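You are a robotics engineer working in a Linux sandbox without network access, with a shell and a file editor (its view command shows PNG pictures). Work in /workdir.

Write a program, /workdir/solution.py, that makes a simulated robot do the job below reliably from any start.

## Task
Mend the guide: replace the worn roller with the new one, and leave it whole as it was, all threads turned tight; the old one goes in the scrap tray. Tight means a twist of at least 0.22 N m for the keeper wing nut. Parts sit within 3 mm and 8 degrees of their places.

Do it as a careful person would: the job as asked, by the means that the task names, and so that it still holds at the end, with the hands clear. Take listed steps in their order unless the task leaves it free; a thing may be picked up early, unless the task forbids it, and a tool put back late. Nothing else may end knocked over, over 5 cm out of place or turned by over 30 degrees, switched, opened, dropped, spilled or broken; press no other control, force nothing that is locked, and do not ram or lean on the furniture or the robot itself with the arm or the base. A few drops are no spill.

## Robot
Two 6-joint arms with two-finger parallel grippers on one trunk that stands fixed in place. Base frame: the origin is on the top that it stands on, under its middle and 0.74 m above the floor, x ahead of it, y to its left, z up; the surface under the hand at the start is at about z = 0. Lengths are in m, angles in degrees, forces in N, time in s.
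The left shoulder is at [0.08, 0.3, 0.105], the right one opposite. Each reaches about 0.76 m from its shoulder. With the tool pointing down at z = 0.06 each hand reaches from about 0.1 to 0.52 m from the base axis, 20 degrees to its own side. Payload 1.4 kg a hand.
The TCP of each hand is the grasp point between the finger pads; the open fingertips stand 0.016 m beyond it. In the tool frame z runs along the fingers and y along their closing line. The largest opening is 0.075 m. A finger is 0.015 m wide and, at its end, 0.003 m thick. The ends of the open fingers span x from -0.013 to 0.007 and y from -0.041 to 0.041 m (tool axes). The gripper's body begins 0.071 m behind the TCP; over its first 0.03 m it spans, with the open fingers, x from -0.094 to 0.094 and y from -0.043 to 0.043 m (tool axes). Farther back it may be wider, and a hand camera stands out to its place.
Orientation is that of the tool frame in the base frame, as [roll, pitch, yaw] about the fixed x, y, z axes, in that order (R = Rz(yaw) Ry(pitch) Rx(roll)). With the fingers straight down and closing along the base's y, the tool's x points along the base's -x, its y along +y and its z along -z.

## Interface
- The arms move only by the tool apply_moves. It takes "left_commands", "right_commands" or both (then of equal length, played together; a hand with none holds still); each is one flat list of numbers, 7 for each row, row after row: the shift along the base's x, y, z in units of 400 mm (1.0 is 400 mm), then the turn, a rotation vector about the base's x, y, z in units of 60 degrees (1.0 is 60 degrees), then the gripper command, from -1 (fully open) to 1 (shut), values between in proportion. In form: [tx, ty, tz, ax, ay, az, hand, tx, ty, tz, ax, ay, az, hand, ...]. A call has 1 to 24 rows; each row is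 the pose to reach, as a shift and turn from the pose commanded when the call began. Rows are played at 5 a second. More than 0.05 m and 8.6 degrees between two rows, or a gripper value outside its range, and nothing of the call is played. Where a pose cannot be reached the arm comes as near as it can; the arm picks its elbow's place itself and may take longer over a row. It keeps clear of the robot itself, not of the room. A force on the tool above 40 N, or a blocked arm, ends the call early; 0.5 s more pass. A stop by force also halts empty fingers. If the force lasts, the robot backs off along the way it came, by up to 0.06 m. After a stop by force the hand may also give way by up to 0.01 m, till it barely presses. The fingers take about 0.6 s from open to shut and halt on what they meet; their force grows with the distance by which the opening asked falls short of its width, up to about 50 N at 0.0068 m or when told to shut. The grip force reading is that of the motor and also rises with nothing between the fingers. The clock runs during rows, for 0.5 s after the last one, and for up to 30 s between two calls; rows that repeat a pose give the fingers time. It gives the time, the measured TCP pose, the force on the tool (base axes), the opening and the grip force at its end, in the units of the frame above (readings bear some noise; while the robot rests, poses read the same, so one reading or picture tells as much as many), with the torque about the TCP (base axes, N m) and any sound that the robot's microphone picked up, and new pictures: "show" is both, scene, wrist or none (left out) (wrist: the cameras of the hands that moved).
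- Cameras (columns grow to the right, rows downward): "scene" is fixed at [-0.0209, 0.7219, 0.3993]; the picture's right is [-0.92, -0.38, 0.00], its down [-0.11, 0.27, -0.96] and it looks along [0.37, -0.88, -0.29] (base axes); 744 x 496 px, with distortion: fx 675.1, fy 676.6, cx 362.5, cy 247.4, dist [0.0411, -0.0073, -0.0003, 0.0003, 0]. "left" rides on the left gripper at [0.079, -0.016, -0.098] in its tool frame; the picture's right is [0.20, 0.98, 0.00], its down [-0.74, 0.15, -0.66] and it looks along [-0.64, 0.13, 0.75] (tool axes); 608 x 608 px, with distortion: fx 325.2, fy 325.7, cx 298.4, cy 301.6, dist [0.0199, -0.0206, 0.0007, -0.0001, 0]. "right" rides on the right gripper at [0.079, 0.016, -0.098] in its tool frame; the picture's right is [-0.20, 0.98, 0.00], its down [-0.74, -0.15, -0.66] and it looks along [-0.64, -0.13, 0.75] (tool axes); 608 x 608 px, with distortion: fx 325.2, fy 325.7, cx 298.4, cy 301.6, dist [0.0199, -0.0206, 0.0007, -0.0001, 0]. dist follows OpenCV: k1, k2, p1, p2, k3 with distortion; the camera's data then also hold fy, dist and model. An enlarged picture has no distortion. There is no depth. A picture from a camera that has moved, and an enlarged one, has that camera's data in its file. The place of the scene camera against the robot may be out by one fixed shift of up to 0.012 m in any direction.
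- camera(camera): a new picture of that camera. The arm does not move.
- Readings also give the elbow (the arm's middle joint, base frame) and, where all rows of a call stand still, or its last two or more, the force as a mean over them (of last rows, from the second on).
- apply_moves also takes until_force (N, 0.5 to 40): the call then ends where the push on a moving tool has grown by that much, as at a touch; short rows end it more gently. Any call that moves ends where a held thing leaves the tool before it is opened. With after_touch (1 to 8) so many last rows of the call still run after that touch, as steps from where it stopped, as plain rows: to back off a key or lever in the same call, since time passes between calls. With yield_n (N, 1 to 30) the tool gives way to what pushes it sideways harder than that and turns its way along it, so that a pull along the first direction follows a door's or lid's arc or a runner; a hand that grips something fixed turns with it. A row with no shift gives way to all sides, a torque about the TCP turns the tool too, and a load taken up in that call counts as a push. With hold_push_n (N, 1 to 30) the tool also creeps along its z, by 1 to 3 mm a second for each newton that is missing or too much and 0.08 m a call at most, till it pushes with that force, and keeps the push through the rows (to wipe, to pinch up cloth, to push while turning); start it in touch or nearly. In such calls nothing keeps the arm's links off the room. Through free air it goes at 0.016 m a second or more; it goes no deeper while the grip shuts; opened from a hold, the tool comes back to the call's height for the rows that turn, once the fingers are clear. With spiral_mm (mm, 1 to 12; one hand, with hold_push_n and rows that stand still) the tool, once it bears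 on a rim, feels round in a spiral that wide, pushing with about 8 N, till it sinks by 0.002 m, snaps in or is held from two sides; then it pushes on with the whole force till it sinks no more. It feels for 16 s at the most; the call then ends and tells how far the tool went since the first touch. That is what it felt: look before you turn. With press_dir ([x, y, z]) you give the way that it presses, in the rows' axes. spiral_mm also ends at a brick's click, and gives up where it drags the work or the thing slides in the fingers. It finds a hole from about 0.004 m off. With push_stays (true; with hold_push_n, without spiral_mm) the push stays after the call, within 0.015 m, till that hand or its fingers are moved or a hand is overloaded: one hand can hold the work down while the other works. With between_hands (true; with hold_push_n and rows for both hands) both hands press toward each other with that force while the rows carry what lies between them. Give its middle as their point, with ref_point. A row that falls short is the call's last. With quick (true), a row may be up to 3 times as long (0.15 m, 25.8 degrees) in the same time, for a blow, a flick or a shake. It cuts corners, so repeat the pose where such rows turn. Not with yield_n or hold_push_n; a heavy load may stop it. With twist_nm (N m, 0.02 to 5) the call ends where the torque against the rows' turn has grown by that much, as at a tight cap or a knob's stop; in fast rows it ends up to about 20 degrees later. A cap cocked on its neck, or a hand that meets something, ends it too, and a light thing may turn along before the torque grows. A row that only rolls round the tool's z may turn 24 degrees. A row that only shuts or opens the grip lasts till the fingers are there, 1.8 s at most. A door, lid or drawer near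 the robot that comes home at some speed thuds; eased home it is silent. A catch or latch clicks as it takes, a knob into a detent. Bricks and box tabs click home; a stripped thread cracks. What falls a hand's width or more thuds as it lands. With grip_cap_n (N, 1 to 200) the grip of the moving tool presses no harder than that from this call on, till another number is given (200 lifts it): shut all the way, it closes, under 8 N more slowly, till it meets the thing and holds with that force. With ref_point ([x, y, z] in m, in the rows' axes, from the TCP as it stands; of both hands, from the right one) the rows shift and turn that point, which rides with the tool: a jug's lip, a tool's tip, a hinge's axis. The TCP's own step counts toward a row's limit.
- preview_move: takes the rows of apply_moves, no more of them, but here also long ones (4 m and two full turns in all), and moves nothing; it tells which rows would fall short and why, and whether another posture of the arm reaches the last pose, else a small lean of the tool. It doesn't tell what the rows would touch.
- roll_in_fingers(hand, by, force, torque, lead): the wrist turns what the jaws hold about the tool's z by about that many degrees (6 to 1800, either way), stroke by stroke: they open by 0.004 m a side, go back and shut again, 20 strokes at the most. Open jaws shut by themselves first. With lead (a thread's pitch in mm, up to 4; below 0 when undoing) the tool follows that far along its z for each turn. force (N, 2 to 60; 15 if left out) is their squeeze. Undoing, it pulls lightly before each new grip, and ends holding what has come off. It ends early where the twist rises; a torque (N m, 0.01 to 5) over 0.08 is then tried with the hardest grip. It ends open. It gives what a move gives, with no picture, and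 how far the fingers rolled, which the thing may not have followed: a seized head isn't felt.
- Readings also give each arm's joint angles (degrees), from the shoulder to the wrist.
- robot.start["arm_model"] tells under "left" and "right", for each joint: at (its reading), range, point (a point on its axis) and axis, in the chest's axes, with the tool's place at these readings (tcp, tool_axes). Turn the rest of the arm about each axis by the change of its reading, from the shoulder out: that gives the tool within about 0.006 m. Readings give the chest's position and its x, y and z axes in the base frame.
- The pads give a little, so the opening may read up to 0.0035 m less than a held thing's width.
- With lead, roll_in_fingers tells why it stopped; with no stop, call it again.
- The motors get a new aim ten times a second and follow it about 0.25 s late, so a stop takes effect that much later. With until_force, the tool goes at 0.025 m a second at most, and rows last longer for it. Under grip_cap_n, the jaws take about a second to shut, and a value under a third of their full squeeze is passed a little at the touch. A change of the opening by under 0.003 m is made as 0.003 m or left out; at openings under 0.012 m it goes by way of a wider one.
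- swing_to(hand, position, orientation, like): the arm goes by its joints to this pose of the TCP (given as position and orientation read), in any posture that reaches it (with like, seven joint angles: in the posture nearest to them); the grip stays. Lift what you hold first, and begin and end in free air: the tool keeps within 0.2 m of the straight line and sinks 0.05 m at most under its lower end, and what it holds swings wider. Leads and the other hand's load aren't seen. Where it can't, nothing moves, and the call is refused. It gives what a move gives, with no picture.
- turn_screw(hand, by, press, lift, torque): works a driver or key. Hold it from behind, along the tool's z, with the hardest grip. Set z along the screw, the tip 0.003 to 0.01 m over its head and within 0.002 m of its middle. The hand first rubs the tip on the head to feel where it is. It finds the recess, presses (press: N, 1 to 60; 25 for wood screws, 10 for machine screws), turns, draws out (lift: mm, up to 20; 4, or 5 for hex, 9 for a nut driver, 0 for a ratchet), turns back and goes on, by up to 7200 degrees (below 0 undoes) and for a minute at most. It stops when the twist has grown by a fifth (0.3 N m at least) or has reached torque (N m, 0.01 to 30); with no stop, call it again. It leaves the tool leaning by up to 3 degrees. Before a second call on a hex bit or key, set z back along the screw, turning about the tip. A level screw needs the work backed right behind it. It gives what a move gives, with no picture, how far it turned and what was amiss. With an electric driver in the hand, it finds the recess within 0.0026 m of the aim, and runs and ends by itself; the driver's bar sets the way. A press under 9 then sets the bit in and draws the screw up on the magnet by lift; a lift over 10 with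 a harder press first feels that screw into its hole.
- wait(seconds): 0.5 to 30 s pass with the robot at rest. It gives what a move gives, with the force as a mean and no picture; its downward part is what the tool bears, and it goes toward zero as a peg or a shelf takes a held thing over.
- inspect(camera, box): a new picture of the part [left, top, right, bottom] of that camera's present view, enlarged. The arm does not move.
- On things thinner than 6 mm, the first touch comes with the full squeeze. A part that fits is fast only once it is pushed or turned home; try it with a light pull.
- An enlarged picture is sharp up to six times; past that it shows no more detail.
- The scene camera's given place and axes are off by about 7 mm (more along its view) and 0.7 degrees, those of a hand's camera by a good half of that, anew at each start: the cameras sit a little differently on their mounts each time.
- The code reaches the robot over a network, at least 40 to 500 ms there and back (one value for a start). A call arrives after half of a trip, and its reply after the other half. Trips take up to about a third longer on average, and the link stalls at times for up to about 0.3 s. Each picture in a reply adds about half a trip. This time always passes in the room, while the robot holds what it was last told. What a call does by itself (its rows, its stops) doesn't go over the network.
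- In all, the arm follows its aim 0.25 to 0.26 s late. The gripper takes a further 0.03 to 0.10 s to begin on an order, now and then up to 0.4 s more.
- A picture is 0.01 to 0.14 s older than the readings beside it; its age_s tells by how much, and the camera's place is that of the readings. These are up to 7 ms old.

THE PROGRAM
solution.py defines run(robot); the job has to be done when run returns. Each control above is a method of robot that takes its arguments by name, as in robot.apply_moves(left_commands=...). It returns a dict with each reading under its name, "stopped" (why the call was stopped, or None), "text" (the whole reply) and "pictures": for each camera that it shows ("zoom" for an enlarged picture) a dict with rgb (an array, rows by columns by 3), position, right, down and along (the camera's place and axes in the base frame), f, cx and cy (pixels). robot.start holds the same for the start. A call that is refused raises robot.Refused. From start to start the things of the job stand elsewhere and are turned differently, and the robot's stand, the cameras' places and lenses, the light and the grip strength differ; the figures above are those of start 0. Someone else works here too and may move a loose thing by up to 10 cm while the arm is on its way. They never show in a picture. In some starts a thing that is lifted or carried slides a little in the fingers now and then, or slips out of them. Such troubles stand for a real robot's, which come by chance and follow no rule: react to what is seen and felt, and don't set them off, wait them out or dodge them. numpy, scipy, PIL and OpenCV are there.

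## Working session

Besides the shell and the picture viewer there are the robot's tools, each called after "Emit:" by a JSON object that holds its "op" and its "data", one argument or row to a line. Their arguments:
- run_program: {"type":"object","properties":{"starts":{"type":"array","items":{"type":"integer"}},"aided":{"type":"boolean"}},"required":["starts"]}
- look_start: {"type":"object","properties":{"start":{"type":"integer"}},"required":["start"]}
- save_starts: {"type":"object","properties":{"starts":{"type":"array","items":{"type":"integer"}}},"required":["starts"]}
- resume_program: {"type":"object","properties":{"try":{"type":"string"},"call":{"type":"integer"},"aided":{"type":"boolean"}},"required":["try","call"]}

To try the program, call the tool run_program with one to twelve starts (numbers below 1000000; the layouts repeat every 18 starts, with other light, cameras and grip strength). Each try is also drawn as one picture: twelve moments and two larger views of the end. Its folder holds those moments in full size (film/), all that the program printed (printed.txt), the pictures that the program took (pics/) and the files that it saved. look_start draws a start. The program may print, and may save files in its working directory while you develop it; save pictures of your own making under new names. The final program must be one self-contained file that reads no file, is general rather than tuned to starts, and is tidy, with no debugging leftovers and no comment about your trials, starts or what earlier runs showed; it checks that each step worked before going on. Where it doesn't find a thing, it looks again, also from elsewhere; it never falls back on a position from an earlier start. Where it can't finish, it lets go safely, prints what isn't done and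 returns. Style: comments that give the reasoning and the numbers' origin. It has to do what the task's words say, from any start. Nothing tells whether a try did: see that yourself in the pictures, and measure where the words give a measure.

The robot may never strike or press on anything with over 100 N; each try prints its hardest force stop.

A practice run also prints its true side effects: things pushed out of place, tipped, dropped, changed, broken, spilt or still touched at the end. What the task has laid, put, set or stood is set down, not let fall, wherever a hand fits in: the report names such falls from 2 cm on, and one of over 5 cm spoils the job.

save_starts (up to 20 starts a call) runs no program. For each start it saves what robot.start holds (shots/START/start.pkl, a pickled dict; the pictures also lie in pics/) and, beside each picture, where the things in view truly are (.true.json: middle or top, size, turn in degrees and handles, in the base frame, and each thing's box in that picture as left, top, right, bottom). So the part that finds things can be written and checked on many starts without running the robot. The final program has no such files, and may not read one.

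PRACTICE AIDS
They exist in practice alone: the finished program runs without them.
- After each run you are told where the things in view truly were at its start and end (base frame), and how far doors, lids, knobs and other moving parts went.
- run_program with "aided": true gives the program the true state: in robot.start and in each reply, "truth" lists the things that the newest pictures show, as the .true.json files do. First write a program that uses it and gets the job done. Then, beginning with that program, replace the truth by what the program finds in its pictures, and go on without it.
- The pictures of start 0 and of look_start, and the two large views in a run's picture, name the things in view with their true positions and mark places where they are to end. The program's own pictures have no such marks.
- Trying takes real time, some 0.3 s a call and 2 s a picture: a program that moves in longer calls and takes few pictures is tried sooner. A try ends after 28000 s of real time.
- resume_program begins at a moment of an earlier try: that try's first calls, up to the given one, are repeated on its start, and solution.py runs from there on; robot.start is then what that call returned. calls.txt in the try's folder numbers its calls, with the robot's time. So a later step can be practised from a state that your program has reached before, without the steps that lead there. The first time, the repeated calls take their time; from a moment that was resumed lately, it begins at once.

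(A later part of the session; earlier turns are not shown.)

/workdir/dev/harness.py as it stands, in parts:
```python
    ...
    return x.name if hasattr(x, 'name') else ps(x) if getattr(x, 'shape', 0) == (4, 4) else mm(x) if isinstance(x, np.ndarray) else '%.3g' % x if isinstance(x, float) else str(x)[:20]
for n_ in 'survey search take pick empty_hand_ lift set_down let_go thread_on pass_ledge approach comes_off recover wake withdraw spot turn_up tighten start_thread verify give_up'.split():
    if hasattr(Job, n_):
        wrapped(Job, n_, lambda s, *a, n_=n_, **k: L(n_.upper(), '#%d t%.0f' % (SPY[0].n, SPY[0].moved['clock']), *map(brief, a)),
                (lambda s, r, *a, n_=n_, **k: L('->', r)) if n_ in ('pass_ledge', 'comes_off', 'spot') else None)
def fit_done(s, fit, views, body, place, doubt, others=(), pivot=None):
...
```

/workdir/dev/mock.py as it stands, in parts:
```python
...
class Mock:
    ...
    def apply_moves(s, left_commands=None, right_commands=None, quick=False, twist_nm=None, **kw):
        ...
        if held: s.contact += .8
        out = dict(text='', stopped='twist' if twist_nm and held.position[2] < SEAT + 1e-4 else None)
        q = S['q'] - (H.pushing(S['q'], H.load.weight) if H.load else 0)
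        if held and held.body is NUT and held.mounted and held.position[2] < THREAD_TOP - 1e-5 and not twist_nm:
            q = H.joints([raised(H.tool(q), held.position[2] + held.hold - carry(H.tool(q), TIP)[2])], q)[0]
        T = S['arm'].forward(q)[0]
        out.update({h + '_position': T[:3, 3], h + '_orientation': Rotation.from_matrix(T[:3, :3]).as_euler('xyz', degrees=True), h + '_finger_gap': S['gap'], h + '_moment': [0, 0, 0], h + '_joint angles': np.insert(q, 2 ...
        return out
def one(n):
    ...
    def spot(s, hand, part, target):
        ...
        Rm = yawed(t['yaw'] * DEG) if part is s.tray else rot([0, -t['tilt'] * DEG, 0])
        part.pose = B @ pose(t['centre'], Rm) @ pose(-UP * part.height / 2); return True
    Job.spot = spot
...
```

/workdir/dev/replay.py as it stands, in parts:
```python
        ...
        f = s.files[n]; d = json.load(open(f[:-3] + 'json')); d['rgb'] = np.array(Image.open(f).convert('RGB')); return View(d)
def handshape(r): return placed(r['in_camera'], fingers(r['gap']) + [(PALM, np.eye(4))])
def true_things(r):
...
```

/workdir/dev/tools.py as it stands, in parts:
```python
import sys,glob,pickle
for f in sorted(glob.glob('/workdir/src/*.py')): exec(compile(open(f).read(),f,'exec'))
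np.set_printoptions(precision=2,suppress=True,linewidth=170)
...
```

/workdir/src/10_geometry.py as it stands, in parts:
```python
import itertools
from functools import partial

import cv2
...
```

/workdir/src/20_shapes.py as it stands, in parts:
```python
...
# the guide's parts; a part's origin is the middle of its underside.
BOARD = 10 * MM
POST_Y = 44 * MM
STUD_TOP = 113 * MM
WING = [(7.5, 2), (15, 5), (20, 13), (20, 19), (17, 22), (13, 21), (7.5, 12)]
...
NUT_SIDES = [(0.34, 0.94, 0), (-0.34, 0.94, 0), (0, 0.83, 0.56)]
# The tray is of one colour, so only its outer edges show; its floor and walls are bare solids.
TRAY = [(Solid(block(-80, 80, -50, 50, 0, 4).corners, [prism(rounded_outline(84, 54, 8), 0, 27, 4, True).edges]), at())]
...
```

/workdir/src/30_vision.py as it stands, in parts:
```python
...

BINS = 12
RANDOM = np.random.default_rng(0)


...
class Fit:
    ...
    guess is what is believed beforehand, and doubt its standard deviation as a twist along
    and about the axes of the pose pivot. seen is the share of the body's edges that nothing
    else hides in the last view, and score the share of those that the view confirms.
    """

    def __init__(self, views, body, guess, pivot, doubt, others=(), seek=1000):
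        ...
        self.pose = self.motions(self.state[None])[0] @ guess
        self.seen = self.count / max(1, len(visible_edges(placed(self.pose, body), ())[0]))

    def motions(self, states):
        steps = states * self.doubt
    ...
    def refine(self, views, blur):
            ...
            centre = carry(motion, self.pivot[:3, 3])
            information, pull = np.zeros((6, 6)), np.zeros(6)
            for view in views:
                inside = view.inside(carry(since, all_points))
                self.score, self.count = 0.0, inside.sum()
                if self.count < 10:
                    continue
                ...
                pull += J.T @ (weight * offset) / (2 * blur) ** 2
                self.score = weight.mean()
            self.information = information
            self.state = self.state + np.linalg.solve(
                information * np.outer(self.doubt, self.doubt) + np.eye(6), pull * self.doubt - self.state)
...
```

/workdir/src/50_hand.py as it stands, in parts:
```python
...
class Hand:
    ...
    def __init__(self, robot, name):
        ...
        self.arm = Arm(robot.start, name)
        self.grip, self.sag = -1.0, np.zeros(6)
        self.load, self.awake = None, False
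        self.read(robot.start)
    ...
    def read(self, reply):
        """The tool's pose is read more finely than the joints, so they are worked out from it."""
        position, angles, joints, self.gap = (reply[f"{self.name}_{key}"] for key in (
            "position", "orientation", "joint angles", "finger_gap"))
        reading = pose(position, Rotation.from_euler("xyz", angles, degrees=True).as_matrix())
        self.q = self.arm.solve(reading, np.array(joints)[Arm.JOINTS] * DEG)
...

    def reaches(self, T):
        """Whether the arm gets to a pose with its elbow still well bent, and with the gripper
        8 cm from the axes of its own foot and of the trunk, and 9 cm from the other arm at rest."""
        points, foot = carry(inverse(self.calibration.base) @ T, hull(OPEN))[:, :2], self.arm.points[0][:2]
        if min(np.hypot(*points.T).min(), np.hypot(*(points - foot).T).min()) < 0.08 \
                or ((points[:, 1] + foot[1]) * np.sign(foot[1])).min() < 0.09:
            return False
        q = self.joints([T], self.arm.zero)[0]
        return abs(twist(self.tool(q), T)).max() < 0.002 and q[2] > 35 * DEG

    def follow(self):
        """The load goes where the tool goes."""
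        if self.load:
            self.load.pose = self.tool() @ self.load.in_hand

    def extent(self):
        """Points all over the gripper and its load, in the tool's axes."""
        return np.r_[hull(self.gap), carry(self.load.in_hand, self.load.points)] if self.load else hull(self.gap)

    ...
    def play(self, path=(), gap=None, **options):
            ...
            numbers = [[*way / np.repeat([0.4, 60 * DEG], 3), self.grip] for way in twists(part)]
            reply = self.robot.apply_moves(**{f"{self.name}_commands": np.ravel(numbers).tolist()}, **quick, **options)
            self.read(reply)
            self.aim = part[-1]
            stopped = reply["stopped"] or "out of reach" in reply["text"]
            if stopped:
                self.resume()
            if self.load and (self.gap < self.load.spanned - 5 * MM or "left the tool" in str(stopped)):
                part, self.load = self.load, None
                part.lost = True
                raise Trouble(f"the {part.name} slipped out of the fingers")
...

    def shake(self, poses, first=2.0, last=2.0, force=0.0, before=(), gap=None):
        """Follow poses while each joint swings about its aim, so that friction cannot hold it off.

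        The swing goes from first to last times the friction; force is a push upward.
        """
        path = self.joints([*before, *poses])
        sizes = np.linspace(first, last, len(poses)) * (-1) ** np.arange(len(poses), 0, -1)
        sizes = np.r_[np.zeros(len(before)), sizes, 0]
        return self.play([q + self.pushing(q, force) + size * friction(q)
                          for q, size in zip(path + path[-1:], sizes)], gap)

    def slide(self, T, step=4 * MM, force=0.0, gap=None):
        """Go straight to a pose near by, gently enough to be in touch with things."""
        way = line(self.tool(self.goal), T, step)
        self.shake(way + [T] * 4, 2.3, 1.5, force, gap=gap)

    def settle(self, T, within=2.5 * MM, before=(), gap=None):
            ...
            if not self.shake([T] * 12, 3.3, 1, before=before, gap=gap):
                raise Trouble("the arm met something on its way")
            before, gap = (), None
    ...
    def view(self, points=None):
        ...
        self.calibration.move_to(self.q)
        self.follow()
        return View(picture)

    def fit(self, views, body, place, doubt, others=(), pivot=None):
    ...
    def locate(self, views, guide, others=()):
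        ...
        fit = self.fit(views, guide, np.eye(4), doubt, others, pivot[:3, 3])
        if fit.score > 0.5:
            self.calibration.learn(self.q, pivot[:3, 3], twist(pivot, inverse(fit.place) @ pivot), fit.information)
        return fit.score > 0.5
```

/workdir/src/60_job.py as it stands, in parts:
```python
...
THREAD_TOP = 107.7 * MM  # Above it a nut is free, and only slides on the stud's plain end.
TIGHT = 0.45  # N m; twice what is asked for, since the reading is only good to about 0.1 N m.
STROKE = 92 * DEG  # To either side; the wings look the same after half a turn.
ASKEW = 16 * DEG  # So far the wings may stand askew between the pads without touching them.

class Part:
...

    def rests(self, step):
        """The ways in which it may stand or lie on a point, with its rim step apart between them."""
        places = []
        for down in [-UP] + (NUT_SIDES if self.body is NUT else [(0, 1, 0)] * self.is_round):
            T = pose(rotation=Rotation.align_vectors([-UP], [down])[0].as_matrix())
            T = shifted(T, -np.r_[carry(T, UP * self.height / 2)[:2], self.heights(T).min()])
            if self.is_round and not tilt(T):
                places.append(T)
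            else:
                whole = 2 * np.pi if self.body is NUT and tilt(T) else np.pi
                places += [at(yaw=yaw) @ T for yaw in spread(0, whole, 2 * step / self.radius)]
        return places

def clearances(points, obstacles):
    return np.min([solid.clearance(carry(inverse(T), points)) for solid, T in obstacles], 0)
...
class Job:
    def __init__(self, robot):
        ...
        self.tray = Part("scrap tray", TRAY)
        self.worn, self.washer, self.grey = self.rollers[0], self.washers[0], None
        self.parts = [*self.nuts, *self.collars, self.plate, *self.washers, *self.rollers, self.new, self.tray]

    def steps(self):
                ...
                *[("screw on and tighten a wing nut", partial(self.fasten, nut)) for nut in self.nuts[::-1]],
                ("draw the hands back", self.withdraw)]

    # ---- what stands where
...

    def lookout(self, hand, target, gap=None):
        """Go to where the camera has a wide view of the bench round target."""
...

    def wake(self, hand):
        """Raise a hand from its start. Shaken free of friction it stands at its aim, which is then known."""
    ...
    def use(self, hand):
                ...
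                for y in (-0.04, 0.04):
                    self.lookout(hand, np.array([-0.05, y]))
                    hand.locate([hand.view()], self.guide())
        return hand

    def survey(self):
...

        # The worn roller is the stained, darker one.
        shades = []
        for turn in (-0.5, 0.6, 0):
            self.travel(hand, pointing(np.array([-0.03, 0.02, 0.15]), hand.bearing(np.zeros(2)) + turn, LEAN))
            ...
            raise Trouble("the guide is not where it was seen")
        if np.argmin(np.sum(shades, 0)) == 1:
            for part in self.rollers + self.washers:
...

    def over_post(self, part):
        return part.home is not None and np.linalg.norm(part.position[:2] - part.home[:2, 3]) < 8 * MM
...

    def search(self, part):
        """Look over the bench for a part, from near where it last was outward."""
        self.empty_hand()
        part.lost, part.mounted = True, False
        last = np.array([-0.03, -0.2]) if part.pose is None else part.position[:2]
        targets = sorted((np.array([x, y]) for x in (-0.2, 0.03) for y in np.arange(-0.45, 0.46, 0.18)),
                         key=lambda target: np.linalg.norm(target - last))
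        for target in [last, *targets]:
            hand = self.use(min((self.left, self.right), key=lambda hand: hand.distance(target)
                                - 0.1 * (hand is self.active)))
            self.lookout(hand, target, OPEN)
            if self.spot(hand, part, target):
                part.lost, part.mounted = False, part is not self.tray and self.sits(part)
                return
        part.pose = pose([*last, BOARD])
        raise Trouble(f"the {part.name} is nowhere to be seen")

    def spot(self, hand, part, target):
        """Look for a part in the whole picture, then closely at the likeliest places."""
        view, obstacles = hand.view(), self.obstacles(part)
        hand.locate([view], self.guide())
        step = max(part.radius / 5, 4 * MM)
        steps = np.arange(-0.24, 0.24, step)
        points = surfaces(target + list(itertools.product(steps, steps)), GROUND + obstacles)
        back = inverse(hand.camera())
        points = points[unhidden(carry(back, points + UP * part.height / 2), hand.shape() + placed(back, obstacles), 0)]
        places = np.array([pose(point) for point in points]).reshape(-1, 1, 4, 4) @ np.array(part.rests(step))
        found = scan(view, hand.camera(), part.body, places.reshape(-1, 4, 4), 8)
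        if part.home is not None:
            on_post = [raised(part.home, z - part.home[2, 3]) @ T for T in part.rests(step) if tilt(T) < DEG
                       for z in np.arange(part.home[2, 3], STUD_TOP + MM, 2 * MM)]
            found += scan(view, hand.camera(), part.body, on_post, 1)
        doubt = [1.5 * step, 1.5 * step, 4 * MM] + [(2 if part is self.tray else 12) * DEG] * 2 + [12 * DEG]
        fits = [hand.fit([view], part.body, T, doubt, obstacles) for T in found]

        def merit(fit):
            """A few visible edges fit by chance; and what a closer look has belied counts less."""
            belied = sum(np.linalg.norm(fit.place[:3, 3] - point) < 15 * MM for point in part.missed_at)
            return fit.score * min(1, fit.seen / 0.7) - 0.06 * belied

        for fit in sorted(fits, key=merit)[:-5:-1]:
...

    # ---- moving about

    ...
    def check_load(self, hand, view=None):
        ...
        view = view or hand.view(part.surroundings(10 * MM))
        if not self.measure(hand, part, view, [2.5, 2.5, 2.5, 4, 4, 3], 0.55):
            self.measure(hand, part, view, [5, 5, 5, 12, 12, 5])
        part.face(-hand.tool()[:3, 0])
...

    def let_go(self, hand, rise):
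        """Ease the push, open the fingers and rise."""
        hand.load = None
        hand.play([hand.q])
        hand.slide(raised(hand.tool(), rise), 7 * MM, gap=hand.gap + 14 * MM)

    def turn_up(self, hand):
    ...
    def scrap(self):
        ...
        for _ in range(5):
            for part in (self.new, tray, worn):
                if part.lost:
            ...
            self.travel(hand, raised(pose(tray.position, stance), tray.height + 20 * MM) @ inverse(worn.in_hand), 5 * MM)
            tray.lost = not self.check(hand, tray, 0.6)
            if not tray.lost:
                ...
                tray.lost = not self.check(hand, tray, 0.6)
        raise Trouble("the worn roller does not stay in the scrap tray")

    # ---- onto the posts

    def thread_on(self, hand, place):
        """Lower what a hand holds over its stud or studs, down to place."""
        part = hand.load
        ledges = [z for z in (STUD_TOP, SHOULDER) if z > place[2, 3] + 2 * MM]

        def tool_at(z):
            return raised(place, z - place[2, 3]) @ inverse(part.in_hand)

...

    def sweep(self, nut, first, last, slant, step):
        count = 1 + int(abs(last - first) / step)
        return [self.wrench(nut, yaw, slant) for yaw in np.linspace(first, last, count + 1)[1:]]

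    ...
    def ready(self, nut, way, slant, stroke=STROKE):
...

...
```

```bash
cd /workdir && cp -r src /tmp/src_015 && python3 - <<'E'
import re
def sub(path, old, new, count=1):
    s=open(path).read()
    assert s.count(old)>=1, (path, old)
    assert count!=1 or s.count(old)==1, (path, old, s.count(old))
    open(path,'w').write(s.replace(old,new))
V='src/30_vision.py'
sub(V,'''    and about the axes of the pose pivot. seen is the share of the body's edges that nothing
    else hides in the last view, and score the share of those that the view confirms.
''','''    and about the axes of the pose pivot. score is the share of the visible edges that the views
    confirm. A few edges fit by chance, so merit is less where over 40 % of them are hidden.
''')
sub(V,'''        self.seen = self.count / max(1, len(visible_edges(placed(self.pose, body), ())[0]))
''','''        self.seen = self.count / max(1, len(visible_edges(placed(self.pose, body), ())[0]))
        self.merit = self.score * min(1, self.seen / 0.6)
''')
sub(V,'''            information, pull = np.zeros((6, 6)), np.zeros(6)
''','''            information, pull, weights = np.zeros((6, 6)), np.zeros(6), [[0]]
''')
sub(V,'''                self.score, self.count = 0.0, inside.sum()
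''','''                self.count = inside.sum()
''')
sub(V,'''                self.score = weight.mean()
            self.information = information
''','''                weights.append(weight)
            self.score, self.information = np.concatenate(weights).mean(), information
            self.scores = [np.mean(w) for w in weights[1:]]
''')
E
cat > /tmp/t6.py <<'E'
exec(open('/workdir/dev/replay.py').read())
start=pickle.load(open('/workdir/shots/1/start.pkl','rb'))
class Rb: pass
rb=Rb(); rb.start=start; job=Job(rb)
for name in ('015_start0','015_start1','015_start9','015_start13','015_start17'):
    R=Run(name); out=[]
    recs=[r for r in R.rec if r['name']=='guide' and r['n'] in R.files and 'zoom' in R.files[r['n']]]
    for r in recs[::4]:
        ns=sorted(R.files); i=ns.index(r['n']); 
        w=[n for n in ns[i-1:i+2] if 'zoom' not in R.files[n] and abs(n-r['n'])==1]
        if not w: continue
        for p,(P,m,l) in zip(job.parts,r['parts']): p.pose,p.mounted,p.lost=P,m,l
        h=getattr(job,r['hand']); h.camera=lambda r=r:r['camera']; h.in_camera=r['in_camera']; h.gap=r['gap']
        v=[R.view(w[0]),R.view(r['n'])]
        c=r['camera']; near=min((p for p in job.parts if p.pose is not None),key=lambda p:np.linalg.norm(v[1].pixels(carry(inverse(c),p.middle()))-304)+1e4*(carry(inverse(c),p.middle())[2]<0))
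        f=h.fit(v,job.guide(near),np.eye(4),r['doubt'],near.shape(),at(z=90)[:3,3])
        g=h.fit(v,job.guide(near),at(12,-9,0,.1),np.array(r['doubt'])/3,near.shape(),at(z=90)[:3,3])
        out.append((r['score'],f.score,*f.scores[:1],f.scores[-1],g.score))
    a=np.array(out); print(name,len(a)); 
    for k,n in enumerate(['old','pooled','wide','zoom','wrong']): print('  ',n,np.percentile(a[:,k],[0,10,50,100]))
E
python3 /tmp/t6.py
```

```text
015_start0 18
   old [0.35 0.43 0.57 0.81]
   pooled [0.57 0.62 0.63 0.7 ]
   wide [0.62 0.64 0.66 0.69]
   zoom [0.35 0.43 0.56 0.81]
   wrong [0.19 0.21 0.24 0.31]
015_start1 19
   old [0.34 0.39 0.55 0.84]
   pooled [0.39 0.6  0.66 0.74]
   wide [0.43 0.65 0.68 0.74]
   zoom [0.35 0.37 0.52 0.84]
   wrong [0.19 0.21 0.23 0.27]
015_start9 18
   old [0.26 0.46 0.63 0.89]
   pooled [0.65 0.67 0.72 0.81]
   wide [0.66 0.68 0.74 0.8 ]
   zoom [0.25 0.46 0.63 0.9 ]
   wrong [0.18 0.18 0.19 0.26]
015_start13 18
   old [0.27 0.31 0.57 0.88]
   pooled [0.33 0.62 0.69 0.8 ]
   wide [0.37 0.67 0.71 0.79]
   zoom [0.28 0.29 0.51 0.88]
   wrong [0.13 0.18 0.22 0.26]
015_start17 25
   old [0.31 0.43 0.68 0.88]
   pooled [0.62 0.64 0.72 0.81]
   wide [0.67 0.68 0.74 0.79]
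   zoom [0.31 0.43 0.68 0.88]
   wrong [0.16 0.17 0.2  0.3 ]
```

```bash
cd /workdir && cat > /tmp/ed.py <<'E'
def sub(path, old, new, count=1):
    s=open(path).read()
    assert s.count(old)==count, (path, old, s.count(old))
    open(path,'w').write(s.replace(old,new))
def between(path, a, b, new):
    s=open(path).read(); i=s.index(a); j=s.index(b,i); assert s.count(a)==1,(a,s.count(a))
    open(path,'w').write(s[:i]+new+s[j:])
G,S,V,A,H,J=['/workdir/src/'+f for f in '10_geometry.py 20_shapes.py 30_vision.py 40_arm.py 50_hand.py 60_job.py'.split()]
E
python3 - <<'E'
exec(open('/tmp/ed.py').read())
sub(V,'''            self.scores = [np.mean(w) for w in weights[1:]]
''','')
sub(G,'from functools import partial\n','from copy import copy\nfrom functools import partial\n')
# hand
sub(H,'''        position, angles, joints, self.gap = (reply[f"{self.name}_{key}"] for key in (
            "position", "orientation", "joint angles", "finger_gap"))
''','''        position, angles, joints, self.gap, self.moment = (reply[f"{self.name}_{key}"] for key in (
            "position", "orientation", "joint angles", "finger_gap", "moment"))
''')
sub(H,'''        self.grip, self.sag = -1.0, np.zeros(6)
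''','''        self.outward = np.sign(self.arm.points[0][1])
        self.grip, self.sag = -1.0, np.zeros(6)
''')
between(H,'    def reaches(self, T):','    def follow(self):','''    def reaches(self, T):
        """Whether the arm gets to a pose with its elbow still well bent, and the gripper has room.

        It keeps 8 cm from the axes of its own foot and of the trunk, and 9 cm from the other arm
        at rest. Walls and other things may stand beside the board, so beyond its ends it goes no
        more than 10 cm outward from its shoulder.
        """
        points, foot = carry(T, hull(OPEN)), self.arm.points[0][:2]
        plan = carry(inverse(self.calibration.base), points)[:, :2]
        aside = plan[:, 1] * self.outward
        if min(np.hypot(*plan.T).min(), np.hypot(*(plan - foot).T).min()) < 0.08 \\
                or aside.min() < 0.09 - abs(foot[1]) \\
                or ((aside > abs(foot[1]) + 0.1) & (abs(points[:, 1]) > BOARD_END)).any():
            return False
        q = self.joints([T], self.arm.zero)[0]
        return abs(twist(self.tool(q), T)).max() < 0.002 and q[2] > 35 * DEG

''')
sub(H,'''                part, self.load = self.load, None
''','''                self.follow()
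                part, self.load = self.load, None
''')
sub(H,'''    def shake(self, poses, first=2.0, last=2.0, force=0.0, before=(), gap=None):
        """Follow poses while each joint swings about its aim, so that friction cannot hold it off.

        The swing goes from first to last times the friction; force is a push upward.
        """
''','''    def shake(self, poses, first=2.0, last=2.0, before=(), gap=None):
        """Follow poses while each joint swings about its aim, so that friction cannot hold it off.

        The swing goes from first to last times the friction; the poses before are taken without it.
        """
''')
sub(H,'''        return self.play([q + self.pushing(q, force) + size * friction(q)
                          for q, size in zip(path + path[-1:], sizes)], gap)
''','''        return self.play([q + size * friction(q) for q, size in zip(path + path[-1:], sizes)], gap)
''')
sub(H,'def slide(self, T, step=4 * MM, force=0.0, gap=None):','def slide(self, T, step=4 * MM, gap=None):')
sub(H,'2.3, 1.5, force, gap=gap)','2.3, 1.5, gap=gap)')
sub(H,'"the arm met something on its way"','"the arm did not get to where it was sent"')
sub(H,'''        if fit.score > 0.5:
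            self.calibration.learn(self.q, pivot[:3, 3], twist(pivot, inverse(fit.place) @ pivot), fit.information)
        return fit.score > 0.5
''','''        if fit.merit > FOUND:
            self.calibration.learn(self.q, pivot[:3, 3], twist(pivot, inverse(fit.place) @ pivot), fit.information)
        return fit.merit > FOUND
''')
sub(V,'BINS = 12\n','BINS = 12\nFOUND = 0.53  # A thing is there when a picture confirms a good half of its edges.\n')
sub(S,'BOARD = 10 * MM\n','BOARD = 10 * MM\nBOARD_END = 430 * MM\n')
E
grep -n "seen\|\.score\|least" src/*.py
```

```text
src/30_vision.py:31:        flat = (np.atleast_2d(pixels) - self.centre) / self.focal
src/30_vision.py:90:    seen = np.ones(len(points), bool)
src/30_vision.py:93:        seen &= ~solid.hides(carry(back, points), back[:3, 3], margin)
src/30_vision.py:94:    return seen
src/30_vision.py:106:    seen = unhidden(points, others, -0.2 * MM)
src/30_vision.py:108:        seen &= unhidden(points, [piece], -0.2 * MM) | (owner == i)
src/30_vision.py:109:    return points[seen], tangents[seen]
src/30_vision.py:124:        self.score, self.count, self.information = 0.0, 0, np.zeros((6, 6))
src/30_vision.py:131:        self.seen = self.count / max(1, len(visible_edges(placed(self.pose, body), ())[0]))
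src/30_vision.py:132:        self.merit = self.score * min(1, self.seen / 0.6)
src/30_vision.py:185:            self.score, self.information = np.concatenate(weights).mean(), information
src/40_arm.py:69:        self.offsets, self.play, self.seen_at = np.zeros(6), np.zeros(6), arm.zero
src/40_arm.py:84:        kept = np.exp(-abs(q - self.seen_at).max() / (6 * DEG))
src/40_arm.py:87:        self.play, self.seen_at = self.play * kept, q
src/50_hand.py:238:        if fit.score > 0.7:
src/50_hand.py:240:        return fit.score > 0.7
src/60_job.py:169:            best = max(fits, key=lambda fit: fit.score)
src/60_job.py:170:            if best.score > 0.55:
src/60_job.py:173:            raise Trouble("the guide is not to be seen")
src/60_job.py:186:            raise Trouble("the guide is not where it was seen")
src/60_job.py:201:    def measure(self, hand, part, view, doubt, least=0.5):
src/60_job.py:204:        if fit.score > least:
src/60_job.py:206:        return fit.score > least
src/60_job.py:208:    def check(self, hand, part, least=0.5):
src/60_job.py:213:            return self.measure(hand, part, view, [1.5, 1.5, 2, 2, 2, 3], least)
src/60_job.py:215:        return self.measure(hand, part, view, [4, 4, 3, slope, slope, 8], least)
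src/60_job.py:240:        raise Trouble(f"the {part.name} is nowhere to be seen")
src/60_job.py:263:            return fit.score * min(1, fit.seen / 0.7) - 0.06 * belied
src/60_job.py:550:        """The least slant with which both ends of a half turn are in reach."""
src/60_job.py:570:            if fit.score > 0.58:
```

```bash
cd /workdir && python3 - <<'E'
exec(open('/tmp/ed.py').read())
sub(H,'''        if fit.merit > FOUND:
            self.calibration.learn(self.q, pivot[:3, 3], twist(pivot, inverse(fit.place) @ pivot), fit.information)
        return fit.merit > FOUND
''','''        found = fit.score > 0.45  # Less than for a single part, as each of the guide's has some play.
        if found:
            self.calibration.learn(self.q, pivot[:3, 3], twist(pivot, inverse(fit.place) @ pivot), fit.information)
        return found
''')
sub(J,'''TIGHT = 0.45  # N m; twice what is asked for, since the reading is only good to about 0.1 N m.
''','''TIGHT = 0.55  # N m as read: twice the 0.22 asked for, and 0.11 for the wrist's own friction.
''')
between(J,'    def rests(self, step):','def clearances(','''    def rests(self, step):
        """For each way in which it may stand, lean or lie on a point, its poses with the rim step apart."""
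        ways = NUT_SIDES if self.body is NUT else ROUND_SIDES if self.is_round else []
        for down in [-UP, *ways]:
            T = pose(rotation=Rotation.align_vectors([-UP], [down])[0].as_matrix())
            T = shifted(T, -np.r_[carry(T, UP * self.height / 2)[:2], self.heights(T).min()])
            whole = 2 * np.pi if tilt(T) else 0 if self.is_round else np.pi
            yield [at(yaw=yaw) @ T for yaw in spread(0, whole, 2 * step / self.radius)]


''')
sub(S,'''# The tray is of one colour''','''# A round part may lie on its wall, or lean by some 20 degrees on the board's edge or another part.
ROUND_SIDES = [(0, 1, 0), (0, 0.34, -0.94)]
# The tray is of one colour''')
sub(J,'''        self.worn, self.washer, self.grey = self.rollers[0], self.washers[0], None
''','''        self.worn, self.washer, self.shades = self.rollers[0], self.washers[0], None
''')
sub(J,'''                ("draw the hands back", self.withdraw)]
''','''                ("see that the worn roller is still in the scrap tray", self.review),
                ("draw the hands back", self.withdraw)]
''')
between(J,'    def lookout(','    def wake(','''    def lookout(self, hand, target, turn=0.0, gap=None):
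        """Go to where the camera has a wide view of the bench round target.

        What stands beside the board is not known, so the arm swings outward by 12 degrees at
        most, and the wrist turns the rest of the way.
        """
        yaw, distance = hand.bearing(target), hand.distance(target)
        swing = yaw - hand.outward * max(0, hand.outward * wrap(yaw - heading(hand.calibration.base)) - 12 * DEG)
        tip = hand.foot() + np.clip(distance - 0.1, 0.22, 0.38) * yawed(swing)[:2, 0]
        lean = np.interp(distance, [0.2, 0.36], [0, 20 * DEG])
        self.travel(hand, pointing(np.r_[tip, 0.165], yaw + turn, lean), 6 * MM, gap)

''')
sub(J,'''        # The worn roller is the stained, darker one.
        shades = []
''','''        shades = []
''')
between(J,'        if np.argmin(np.sum(shades, 0)) == 1:','    def over_post(','''        shades = np.mean(shades, 0)
        if shades.argmin() == 1:
            for part in self.rollers + self.washers:
                part.pose = part.home = at(yaw=np.pi) @ part.home
        self.worn.name, self.new.home, self.shades = "worn roller", self.worn.home, np.sort(shades)

    def shade(self, hand, view, roller):
        """How white a roller's wall is where it faces the camera; wear stains it dark brown.

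        A shadow darkens it too, so its blue is weighted by the square of blue over red.
        """
        x, y, _ = carry(inverse(roller.pose), hand.camera()[:3, 3])
        points = [[0.9 * roller.radius * np.cos(a), 0.9 * roller.radius * np.sin(a), z]
                  for a in np.arctan2(y, x) + np.linspace(-0.7, 0.7, 7) for z in spread(0, roller.height, 6 * MM)]
        pixels = view.pixels(carry(inverse(hand.camera()) @ roller.pose, points))
        return np.median(np.log(view.sample(view.rgb, pixels[None]) + 1.0) @ [-2, 0, 3])

    def measure(self, hand, part, view, doubt):
        """Fit a part near where it is believed to be; doubt is in millimetres and degrees."""
        fit = hand.fit([view], part.body, part.pose, np.array(doubt) * np.repeat([MM, DEG], 3), self.obstacles(part))
        if fit.merit > FOUND:
            part.pose = fit.place
        return fit.merit > FOUND

    def check(self, hand, part):
        """Look closely at a part, and at the guide too when the part is on it."""
        view = hand.view(part.surroundings(12 * MM))
        if part.mounted:
            hand.locate([hand.view(), view], self.guide(part), part.shape())
            return self.measure(hand, part, view, [1.5, 1.5, 2, 2, 2, 3])
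        slope = 3 if tilt(part.pose) < 5 * DEG else 10
        return self.measure(hand, part, view, [4, 4, 3, slope, slope, 8])

''')
between(J,'    def search(self, part):','    # ---- moving about','''    def search(self, part):
        """Look over the bench for a part, from near where it last was outward."""
        self.empty_hand()
        part.lost, part.mounted = True, False
        last = np.array([-0.1, -0.2]) if part.pose is None else part.position[:2]
        targets = sorted((np.array([x, y]) for x in (-0.2, 0.03) for y in np.linspace(-0.36, 0.36, 5)),
                         key=lambda target: np.linalg.norm(target - last))
        for target in [last, *targets]:
            hand = self.use(min((self.left, self.right), key=lambda hand: hand.distance(target)
                                - 0.1 * (hand is self.active)))
            self.lookout(hand, target, gap=OPEN)
            guess = self.spot(hand, part, target)
            if guess and self.confirm(hand, guess):
                part.pose, part.lost = guess.pose, False
                part.mounted = part is not self.tray and self.sits(part)
                return
        raise Trouble(f"the {part.name} is nowhere to be seen")

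    def spot(self, hand, part, target):
        """Look for a part in the whole picture, then closely at the likeliest places; gives a copy of it there."""
        view, obstacles = hand.view(), self.obstacles(part)
        hand.locate([view], self.guide())
        step = max(part.radius / 5, 4 * MM)
        steps = np.arange(-0.24, 0.24, step)
        points = surfaces(target + list(itertools.product(steps, steps)), GROUND + obstacles)
        back = inverse(hand.camera())
        points = points[unhidden(carry(back, points + UP * part.height / 2), hand.shape() + placed(back, obstacles), 0)]
        spots, rests = np.array([pose(point) for point in points]).reshape(-1, 1, 4, 4), list(part.rests(step))
        found = [T for poses in rests for T in scan(view, hand.camera(), part.body, (spots @ poses).reshape(-1, 4, 4), 4)]
        if part.home is not None:
            on_post = [raised(part.home, z - part.home[2, 3]) @ T for T in rests[0]
                       for z in np.arange(part.home[2, 3], STUD_TOP + MM, 2 * MM)]
            found += scan(view, hand.camera(), part.body, on_post, 1)
        doubt = [1.5 * step, 1.5 * step, 4 * MM] + [(2 if part is self.tray else 10) * DEG] * 2 + [12 * DEG]
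        fits = [hand.fit([view], part.body, T, doubt, obstacles) for T in found]

        def merit(fit):
            """What another look has belied counts less."""
            return fit.merit - 0.06 * sum(np.linalg.norm(fit.place[:3, 3] - point) < 15 * MM for point in part.missed_at)

        for fit in sorted(fits, key=merit, reverse=True)[:4]:
            guess = copy(part)
            guess.pose = fit.place
            guess.flip(UP)
            fits_in = room(carry(guess.pose, part.points), obstacles + GROUND) > -5 * MM
            if merit(fit) > FOUND and fits_in and not self.other_roller(hand, view, guess) and self.check(hand, guess):
                return guess
        return None

    def other_roller(self, hand, view, part):
        """Whether what was taken for one roller has clearly the other's shade."""
        if part.body is not ROLLER:
            return False
        whiteness = np.interp(self.shade(hand, view, part), self.shades, [0, 1])
        return whiteness > 0.75 if part.name == self.worn.name else whiteness < 0.25

    def confirm(self, hand, guess):
        """What only looks like a part in one picture does not from another side."""
        for turn in (-0.5, 0.5):
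            self.lookout(hand, guess.position, turn * hand.outward)
            hand.locate([hand.view()], self.guide())
            if self.check(hand, guess):
                return True
        guess.missed_at.append(guess.position)
        return False

''')
sub(J,'''        if not self.measure(hand, part, view, [2.5, 2.5, 2.5, 4, 4, 3], 0.55):
''','''        if not self.measure(hand, part, view, [2.5, 2.5, 2.5, 4, 4, 3]):
''')
sub(J,'for part in (self.new, tray, worn):','for part in (tray, self.new, worn):')
sub(J,'self.check(hand, tray, 0.6)','self.check(hand, tray)',2)
sub(J,'''        raise Trouble("the worn roller does not stay in the scrap tray")
''','''        raise Trouble("the worn roller does not stay in the scrap tray")

    def review(self):
        """Someone else works here too, and may have moved the tray or the roller in it."""
        if not self.tray.lost and not self.worn.lost and self.right.load is None:
            hand = self.use(self.right)
            self.lookout(hand, self.tray.position, gap=OPEN)
            for part in (self.tray, self.worn):
                part.lost = not self.check(hand, part)
        self.scrap()
''')
between(J,'    def turn(self, nut, first','    def comes_off(','''    def turn(self, nut, first, last, slant, gap=PINCH, **options):
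        """Grip a nut's hub and turn it; tells whether nothing stopped the turn."""
        hand = self.left
        done = hand.play(hand.joints(self.sweep(nut, first, last, slant)), gap, **options)
        reached = facing(hand.tool(), last)
        if abs(hand.gap - nut.width) < 2.5 * MM:
            height = np.clip(nut.position[2] + PITCH * (reached - first) / (2 * np.pi), SEAT, THREAD_TOP)
            nut.pose = pose([*nut.home[:2, 3], height], yawed(reached))
        return done

    def tighten(self, nut, last, slant):
        """Turn on in short steps with the hardest grip; tells whether the twist, read at rest, got to TIGHT."""
        hand = self.left
        first = facing(hand.tool(hand.goal), hand.bearing(nut.position))
        yaws = np.linspace(first, last, 2 + int(abs(last - first) / (8 * DEG)))
        for start, end in zip(yaws, yaws[1:]):
            self.turn(nut, start, end, slant, 0)
            if hand.gap < nut.width - 4 * MM:
                raise Trouble("the fingers slid off a wing nut")
            if hand.moment[2] > TIGHT:
                return True
        return False

''')
sub(J,'''    def sweep(self, nut, first, last, slant, step):
        count = 1 + int(abs(last - first) / step)
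''','''    def sweep(self, nut, first, last, slant):
        count = 1 + int(abs(last - first) / (21 * DEG))
''')
sub(J,'self.sweep(nut, now, yaw, slant, 21 * DEG)','self.sweep(nut, now, yaw, slant)')
sub(J,'''ASKEW = 16 * DEG''','''PINCH = 15.8 * MM  # 2.2 mm less than a nut's hub: some 15 N, which lets it rock between the pads.
ASKEW = 16 * DEG''')
between(J,'        stops = 0\n','    # ---- when a step fails','''        for _ in range(32):
            # Under a tight twist the hub slips till the wings bear on the pads, which takes a longer stroke.
            stroke = STROKE + 10 * DEG * (nut.position[2] < SEAT + 0.6 * MM)
            yaw = self.ready(nut, -1, slant, stroke)
            # A stroke takes the nut down by 0.6 mm, and its height is known to about 0.5 mm.
            runs = nut.position[2] > SEAT + 1.1 * MM and self.turn(nut, yaw, ahead - stroke, slant, twist_nm=0.3)
            if not runs and self.tighten(nut, ahead - stroke, slant):
                break
        else:
            raise Trouble("a wing nut does not get tight")
        self.let_go(hand, nut.height + 5 * MM, 40 * MM)
        self.see_nut(nut, 1 * MM)
        if nut.position[2] > SEAT + 1.5 * MM:
            raise Trouble("a wing nut binds above its seat")

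''')
sub(J,'''    def let_go(self, hand, rise):
        """Ease the push, open the fingers and rise."""
        hand.load = None
        hand.play([hand.q])
        hand.slide(raised(hand.tool(), rise), 7 * MM, gap=hand.gap + 14 * MM)
''','''    def let_go(self, hand, rise, gap=None):
        """Ease the push, open the fingers and rise."""
        hand.load = None
        hand.play([hand.q])
        hand.slide(raised(hand.tool(), rise), 7 * MM, gap=gap or hand.gap + 14 * MM)
''')
sub(J,'''            except Trouble as trouble:
                print(f"Noticed that {trouble}.")
''','''            except Trouble as trouble:
                print(f"Noticed that {trouble}.")
''')
sub(H,'''            reply = self.robot.apply_moves(**{f"{self.name}_commands": np.ravel(numbers).tolist()}, **quick, **options)
''','''            try:
                reply = self.robot.apply_moves(**{f"{self.name}_commands": np.ravel(numbers).tolist()}, **quick, **options)
            except self.robot.Refused as refusal:
                raise Trouble(f"a move was refused ({refusal})") from refusal
''')
E
grep -n "grey" src/*.py dev/*.py
```

```text
dev/harness.py:67:    st = dict(k=k, n=SPY[0].n, start={a: b for a, b in FIRST[0].items()}, grey=job.grey, active=job.active.name, origin=ORIGIN[0],
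dev/harness.py:81:        job = JOB[0] = Job(R); job.active = getattr(job, st['active']); job.grey = st['grey']
dev/mock.py:57:        s.worn.name, s.new.home, s.grey = 'worn roller', s.worn.home, 70
```

```bash
cd /workdir && python3 - <<'E'
exec(open('/tmp/ed.py').read())
sub(J,'''            fits_in = room(carry(guess.pose, part.points), obstacles + GROUND) > -5 * MM
''','''            fits_in = room(carry(guess.pose, part.points), obstacles) > -4 * MM
''')
sub(J,'def lookout(self, hand, target, turn=0.0, gap=None):','def lookout(self, hand, target, turn=0.0):')
sub(J,'''        self.travel(hand, pointing(np.r_[tip, 0.165], yaw + turn, lean), 6 * MM, gap)

''','''        self.travel(hand, pointing(np.r_[tip, 0.165], yaw + turn, lean), 6 * MM, OPEN)

    def overlook(self, hand, target, turn=0.0):
        """A wide view of the bench round target, with the guide in it as a landmark."""
        self.lookout(hand, target, turn)
        view = hand.view()
        hand.locate([view], self.guide())
        return view

''')
sub(J,'''                    self.lookout(hand, np.array([-0.05, y]))
                    hand.locate([hand.view()], self.guide())
''','''                    self.overlook(hand, np.array([-0.05, y]))
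''')
sub(J,'''            self.lookout(hand, target, gap=OPEN)
            guess''','''            guess''')
sub(J,'''        view, obstacles = hand.view(), self.obstacles(part)
        hand.locate([view], self.guide())
''','''        view, obstacles = self.overlook(hand, target), self.obstacles(part)
''')
sub(J,'''            self.lookout(hand, guess.position, turn * hand.outward)
            hand.locate([hand.view()], self.guide())
''','''            self.overlook(hand, guess.position, turn * hand.outward)
''')
between(J,'        if not self.tray.lost and not self.worn.lost','    # ---- onto the posts','''        hand = self.use(self.right)
        self.overlook(hand, self.tray.position)
        for part in (self.tray, self.worn):
            part.lost = not self.check(hand, part)

''')
sub(J,'''                ("see that the worn roller is still in the scrap tray", self.review),
''','''                ("look into the scrap tray again", self.review),
                ("leave the worn roller in the scrap tray", self.scrap),
''')
sub('/workdir/dev/harness.py','grey=job.grey','shades=job.shades')
sub('/workdir/dev/harness.py',"job.grey = st['grey']","job.shades = st['shades']")
sub('/workdir/dev/harness.py',"tighten start_thread verify give_up","tighten confirm give_up")
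sub('/workdir/dev/harness.py',"if n_ in ('pass_ledge', 'comes_off', 'spot')","if n_ in ('pass_ledge', 'comes_off', 'spot', 'confirm', 'tighten')")
sub('/workdir/dev/harness.py',"L('->', r))","L('->', bool(r)))")
M='/workdir/dev/mock.py'
sub(M,"s.worn.name, s.new.home, s.grey = 'worn roller', s.worn.home, 70","s.worn.name, s.new.home, s.shades = 'worn roller', s.worn.home, [3, 5]")
sub(M,"        part.pose = B @ pose(t['centre'], Rm) @ pose(-UP * part.height / 2); return True","        s.overlook(hand, target); part = copy(part); part.pose = B @ pose(t['centre'], Rm) @ pose(-UP * part.height / 2); return part")
sub(M,"stopped='twist' if twist_nm and held.position[2] < SEAT + 1e-4 else None","stopped=None")
sub(M,"held.position[2] < THREAD_TOP - 1e-5 and not twist_nm:","held.position[2] < THREAD_TOP - 1e-5:")
sub(M,"h + '_moment': [0, 0, 0]","h + '_moment': [0, 0, 1.0 * bool(held and held.body is NUT and held.position[2] < SEAT + 1e-4)]")
E
(python3 dev/mock.py 0 1 2 3 4 5 6 7 8 > /tmp/m1.txt 2>&1 &) ; python3 dev/mock.py 9 10 11 12 13 14 15 16 17 > /tmp/m2.txt 2>&1; sleep 8; cat /tmp/m1.txt /tmp/m2.txt | cut -c1-330
```

```text
0 clock 1013 contact 447 calls 314 pics 186 slants [0, 0] find:24s/1000 unscrew:137s/8 unscrew:141s/5 take:29s/-0 take:30s/-4 take:32s/17 take:29s/20 put:78s/2 put:45s/14 put:30s/14 put:34s/15 put:33s/-4 put:31s/-3 screw:162s/4 screw:161s/9 look:11s/26 leave:0s/1000 draw:4s/103
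1 clock 1029 contact 454 calls 321 pics 189 slants [1, 7] find:24s/1000 unscrew:137s/3 unscrew:141s/1 take:28s/-4 take:30s/-4 take:31s/14 take:29s/20 put:76s/6 put:68s/13 put:31s/17 put:33s/14 put:32s/-4 put:30s/-4 screw:162s/-1 screw:161s/3 look:10s/15 leave:0s/1000 draw:4s/103
2 clock 1031 contact 455 calls 325 pics 189 slants [0, 3] find:24s/1000 unscrew:137s/6 unscrew:141s/4 take:28s/-3 take:29s/-4 take:31s/17 take:31s/20 put:76s/9 put:67s/16 put:34s/20 put:33s/15 put:31s/-4 put:30s/-4 screw:162s/0 screw:161s/6 look:11s/14 leave:0s/1000 draw:4s/103
3 clock 1046 contact 456 calls 324 pics 189 slants [0, 1] find:24s/1000 unscrew:137s/6 unscrew:141s/4 take:28s/-2 take:30s/-4 take:32s/17 take:29s/20 put:114s/17 put:45s/18 put:30s/17 put:33s/15 put:33s/-4 put:31s/-4 screw:162s/5 screw:161s/10 look:10s/15 leave:0s/1000 draw:5s/105
4 clock 1012 contact 446 calls 314 pics 186 slants [0, 0] find:24s/1000 unscrew:137s/8 unscrew:141s/5 take:28s/-0 take:30s/-4 take:32s/17 take:29s/20 put:78s/2 put:45s/19 put:30s/14 put:34s/15 put:33s/-4 put:31s/-3 screw:162s/4 screw:161s/9 look:11s/26 leave:0s/1000 draw:4s/103
5 clock 1011 contact 445 calls 314 pics 186 slants [0, 0] find:24s/1000 unscrew:137s/8 unscrew:141s/5 take:29s/-0 take:30s/-4 take:32s/17 take:29s/20 put:78s/2 put:44s/18 put:30s/13 put:33s/15 put:33s/-4 put:31s/-3 screw:162s/4 screw:161s/9 look:11s/26 leave:0s/1000 draw:4s/103
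6 clock 1010 contact 445 calls 314 pics 186 slants [0, 0] find:24s/1000 unscrew:137s/8 unscrew:141s/5 take:28s/-0 take:30s/-4 take:32s/17 take:29s/20 put:78s/2 put:43s/12 put:30s/13 put:33s/15 put:33s/-4 put:31s/-3 screw:162s/4 screw:161s/9 look:11s/26 leave:0s/1000 draw:4s/103
7 clock 1010 contact 445 calls 314 pics 186 slants [0, 0] find:24s/1000 unscrew:137s/8 unscrew:141s/5 take:28s/-0 take:30s/-4 take:32s/17 take:29s/20 put:78s/2 put:44s/12 put:30s/13 put:33s/15 put:33s/-4 put:31s/-3 screw:162s/4 screw:161s/9 look:11s/26 leave:0s/1000 draw:4s/103
8 clock 1045 contact 455 calls 324 pics 189 slants [0, 1] find:24s/1000 unscrew:137s/6 unscrew:141s/4 take:28s/-2 take:30s/-4 take:32s/17 take:29s/20 put:113s/17 put:45s/21 put:30s/17 put:33s/15 put:33s/-4 put:30s/-4 screw:162s/5 screw:161s/10 look:10s/15 leave:0s/1000 draw:5s/105
9 clock 1008 contact 445 calls 315 pics 186 slants [0, 3] find:24s/1000 unscrew:137s/6 unscrew:141s/4 take:28s/-3 take:29s/-4 take:31s/17 take:31s/20 put:75s/9 put:44s/16 put:34s/20 put:33s/15 put:31s/-4 put:30s/-4 screw:162s/0 screw:161s/6 look:11s/14 leave:0s/1000 draw:4s/103
10 clock 1045 contact 456 calls 323 pics 189 slants [0, 1] find:24s/1000 unscrew:137s/6 unscrew:141s/4 take:28s/-2 take:30s/-4 take:32s/17 take:29s/20 put:112s/17 put:45s/21 put:30s/17 put:33s/15 put:33s/-4 put:31s/-4 screw:162s/5 screw:161s/10 look:10s/15 leave:0s/1000 draw:5s/105
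11 clock 1044 contact 455 calls 325 pics 189 slants [0, 4] find:24s/1000 unscrew:137s/5 unscrew:141s/1 take:29s/-4 take:30s/-4 take:31s/16 take:29s/20 put:115s/17 put:44s/18 put:30s/16 put:33s/15 put:31s/-4 put:32s/-4 screw:162s/1 screw:162s/6 look:10s/15 leave:0s/1000 draw:4s/105
12 clock 1043 contact 455 calls 324 pics 189 slants [0, 4] find:24s/1000 unscrew:137s/5 unscrew:141s/1 take:29s/-4 take:30s/-4 take:31s/16 take:29s/20 put:114s/17 put:44s/18 put:30s/16 put:33s/15 put:31s/-4 put:32s/-4 screw:162s/1 screw:161s/6 look:10s/15 leave:0s/1000 draw:4s/105
13 clock 1039 contact 457 calls 326 pics 189 slants [0, 0] find:24s/1000 unscrew:138s/8 unscrew:141s/6 take:28s/-1 take:28s/-2 take:32s/17 take:31s/20 put:103s/16 put:45s/22 put:34s/20 put:34s/15 put:31s/-4 put:30s/-3 screw:162s/9 screw:161s/12 look:10s/15 leave:0s/1000 draw:5s/105
14 clock 1007 contact 444 calls 312 pics 186 slants [0, 0] find:24s/1000 unscrew:137s/8 unscrew:141s/5 take:29s/-0 take:30s/-4 take:32s/17 take:29s/20 put:77s/2 put:41s/13 put:30s/13 put:34s/15 put:33s/-4 put:31s/-3 screw:162s/4 screw:161s/9 look:11s/26 leave:0s/1000 draw:4s/103
15 clock 1011 contact 446 calls 314 pics 186 slants [0, 0] find:24s/1000 unscrew:137s/8 unscrew:141s/5 take:29s/-0 take:30s/-4 take:32s/17 take:29s/20 put:78s/2 put:43s/13 put:30s/13 put:34s/15 put:33s/-4 put:31s/-3 screw:162s/4 screw:161s/9 look:11s/26 leave:0s/1000 draw:4s/103
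16 clock 1012 contact 447 calls 314 pics 186 slants [0, 0] find:24s/1000 unscrew:137s/8 unscrew:141s/5 take:29s/-0 take:30s/-4 take:32s/17 take:29s/20 put:78s/2 put:44s/13 put:30s/13 put:34s/15 put:33s/-4 put:31s/-3 screw:162s/4 screw:161s/9 look:11s/26 leave:0s/1000 draw:4s/103
17 clock 1045 contact 456 calls 325 pics 189 slants [0, 4] find:24s/1000 unscrew:137s/5 unscrew:141s/1 take:29s/-4 take:30s/-4 take:31s/16 take:29s/20 put:115s/17 put:44s/17 put:30s/16 put:33s/15 put:31s/-4 put:32s/-4 screw:162s/1 screw:161s/6 look:10s/15 leave:0s/1000 draw:4s/105
```

```bash
cd /workdir
grep -n "def turn_up" -A26 src/60_job.py; grep -n "def grips" -A32 src/60_job.py
```

```text
453:    def turn_up(self, hand):
454-        """Stand up a part that was taken on its side, by leaning the hand the other way.
455-
456-        Within 25 degrees of upright it rights itself. Failing that, it is laid down across
457-        the arm, where the hand can lean farther when it takes it again.
458-        """
459-        part = hand.load
460-        spot = self.free_spot(part, [hand], hand.tool()[:2, 3], 70 * MM)[:3, 3]
461-        ahead, obstacles, places = hand.bearing(spot), self.obstacles(part), []
462-        side = np.copysign(1, facing(hand.tool(), ahead) - ahead)
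463-        for turn, lean in itertools.product((90, 70, 50), range(-44, 45, 4)):
464-            place = pose(spot, (pointing(spot, ahead + side * turn * DEG, lean * DEG) @ part.in_hand)[:3, :3])
465-            place = raised(place, BOARD - part.heights(place).min())
466-            T = place @ inverse(part.in_hand)
467-            if room(carry(T, hull(hand.gap + 14 * MM)), obstacles, BOARD - MM) > 0 and hand.reaches(T):
468-                places.append(place)
469-        if not places:
470-            raise Trouble(f"there is no room to stand the {part.name} up")
471-        self.set_down(hand, min(places, key=lambda place: round(
472-            tilt(place) if tilt(place) < 25 * DEG else np.pi + abs(tilt(place) - np.pi / 2), 3)))
473-
474-    def empty_hand(self):
475-        hand = self.active
476-        if hand.load and hand.load.in_hand[2, 2] > -np.cos(40 * DEG):
477-            self.turn_up(hand)
478-        elif hand.load:
479-            self.set_down(hand, self.free_spot(hand.load, [hand], hand.tool()[:2, 3]))
318:    def grips(self, hand, part):
319-        """Poses of the tool round a part with the width they span, the best first."""
320-        ahead = hand.bearing(part.position)
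321-        if tilt(part.pose) < 40 * DEG:
322-            if part.mounted and part.body is COLLAR:
323-                ahead += wrap(-ahead, np.pi)  # Closing along the plate, the fingers cannot sink beside it.
324-            part.face(yawed(ahead)[:, 0])
325-            turns = [0, 15, -15, 30, -30, 50, -50, 70, -70, 90, -90] if part.is_round else [0, 180]
326-            for lean, turn in itertools.product((LEAN, 12 * DEG, 30 * DEG, 0, -12 * DEG), turns):
327-                yield part.pose @ pointing(UP * part.hold, turn * DEG, lean), part.width
328-        elif part is not self.plate:
329-            # What lies on its side is taken leaning as far as may be from its top toward its foot.
330-            foot = np.arctan2(-part.pose[1, 2], -part.pose[0, 2])
331-            for lean, way, end in itertools.product(np.arange(42, 5, -6) * DEG, (1, -1), (0, np.pi)):
332-                yaw = foot + end + np.pi * (way < 0)
333-                if abs(wrap(yaw - ahead)) < 100 * DEG and not (end and part.body is NUT):
334-                    yield pointing(part.middle() - 5 * MM * UP, yaw, way * lean), 2 * part.radius
335-
336-    def grip_for(self, hand, part):
337-        """The first grip in reach with which the gripper touches nothing else, and its opening."""
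338-        obstacles, floor = self.obstacles(part), part.heights().min() - 2 * MM
339-        rise = max(part.height, (STUD_TOP - floor) * self.over_post(part)) + 15 * MM
340-        for spare in (22 * MM, 10 * MM) if part.body is ROLLER else (14 * MM, 8 * MM):
341-            for T, width in self.grips(hand, part):
342-                if room(carry(raised(T, 2.5 * MM), hull(width + spare)), obstacles, floor) > 2 * MM \
343-                        and hand.reaches(T) and hand.reaches(raised(T, rise)):
344-                    return T, width, width + spare
345-        return None
346-
347-    def take(self, hand, part):
348-        """Get a part into a hand, upright, wherever it is and however it lies."""
349-        other = self.left if hand is self.right else self.right
350-        for _ in range(10):
```

```bash
cd /workdir && cat > dev/p3.py <<'E'
def plan(job):
    S = job.steps(); rng = np.random.default_rng(STARTNO)
    def topple(part, leans, height):
        h = job.left
        job.take(h, part)
        spot = job.free_spot(part, [h], np.array([-0.06, 0.17]) + rng.normal(size=2) * 0.03, 60 * MM)[:3, 3]
        for _ in range(200):
            T = pointing(spot, h.bearing(spot) + rng.uniform(-110, 110) * DEG, rng.uniform(*leans) * DEG)
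            low = min(part.heights(T @ part.in_hand).min() - height, carry(T, hull(OPEN))[:, 2].min() - 0.012)
            T = raised(T, BOARD - low)
            if h.reaches(T) and room(carry(T, hull(OPEN)), job.obstacles(part)) > 0.02: break
        else: L('NO TOPPLE POSE'); return
        job.travel(h, T, 5 * MM); h.follow(); L('TOPPLE', ps(part.pose))
        h.load = None; part.lost = True
        h.play([h.goal] * 3, OPEN)
        h.slide(raised(h.tool(), 0.05), 10 * MM)
    def regain(part):
        job.take(job.left, part); L('REGAINED', ps(part.pose), 'in hand', ps(part.in_hand))
    def tests(part, n, leans, height):
        return [x for _ in range(n) for x in (('topple', partial(topple, part, leans, height)), ('regain', partial(regain, part)))] + [('aside', partial(job.lay_aside, part))]
    if STARTNO % 3 == 0:
        return [S[0]] + tests(job.new, 5, (-44, -34), 0.008)
    return [S[0], S[1]] + tests(job.nuts[0], 5, (-40, -15), 0.04) + tests(job.collars[0], 2, (-44, -40), 0.03)
E
dev/build.sh dev/harness.py dev/p3.py && echo ok
```

```text
ok
```

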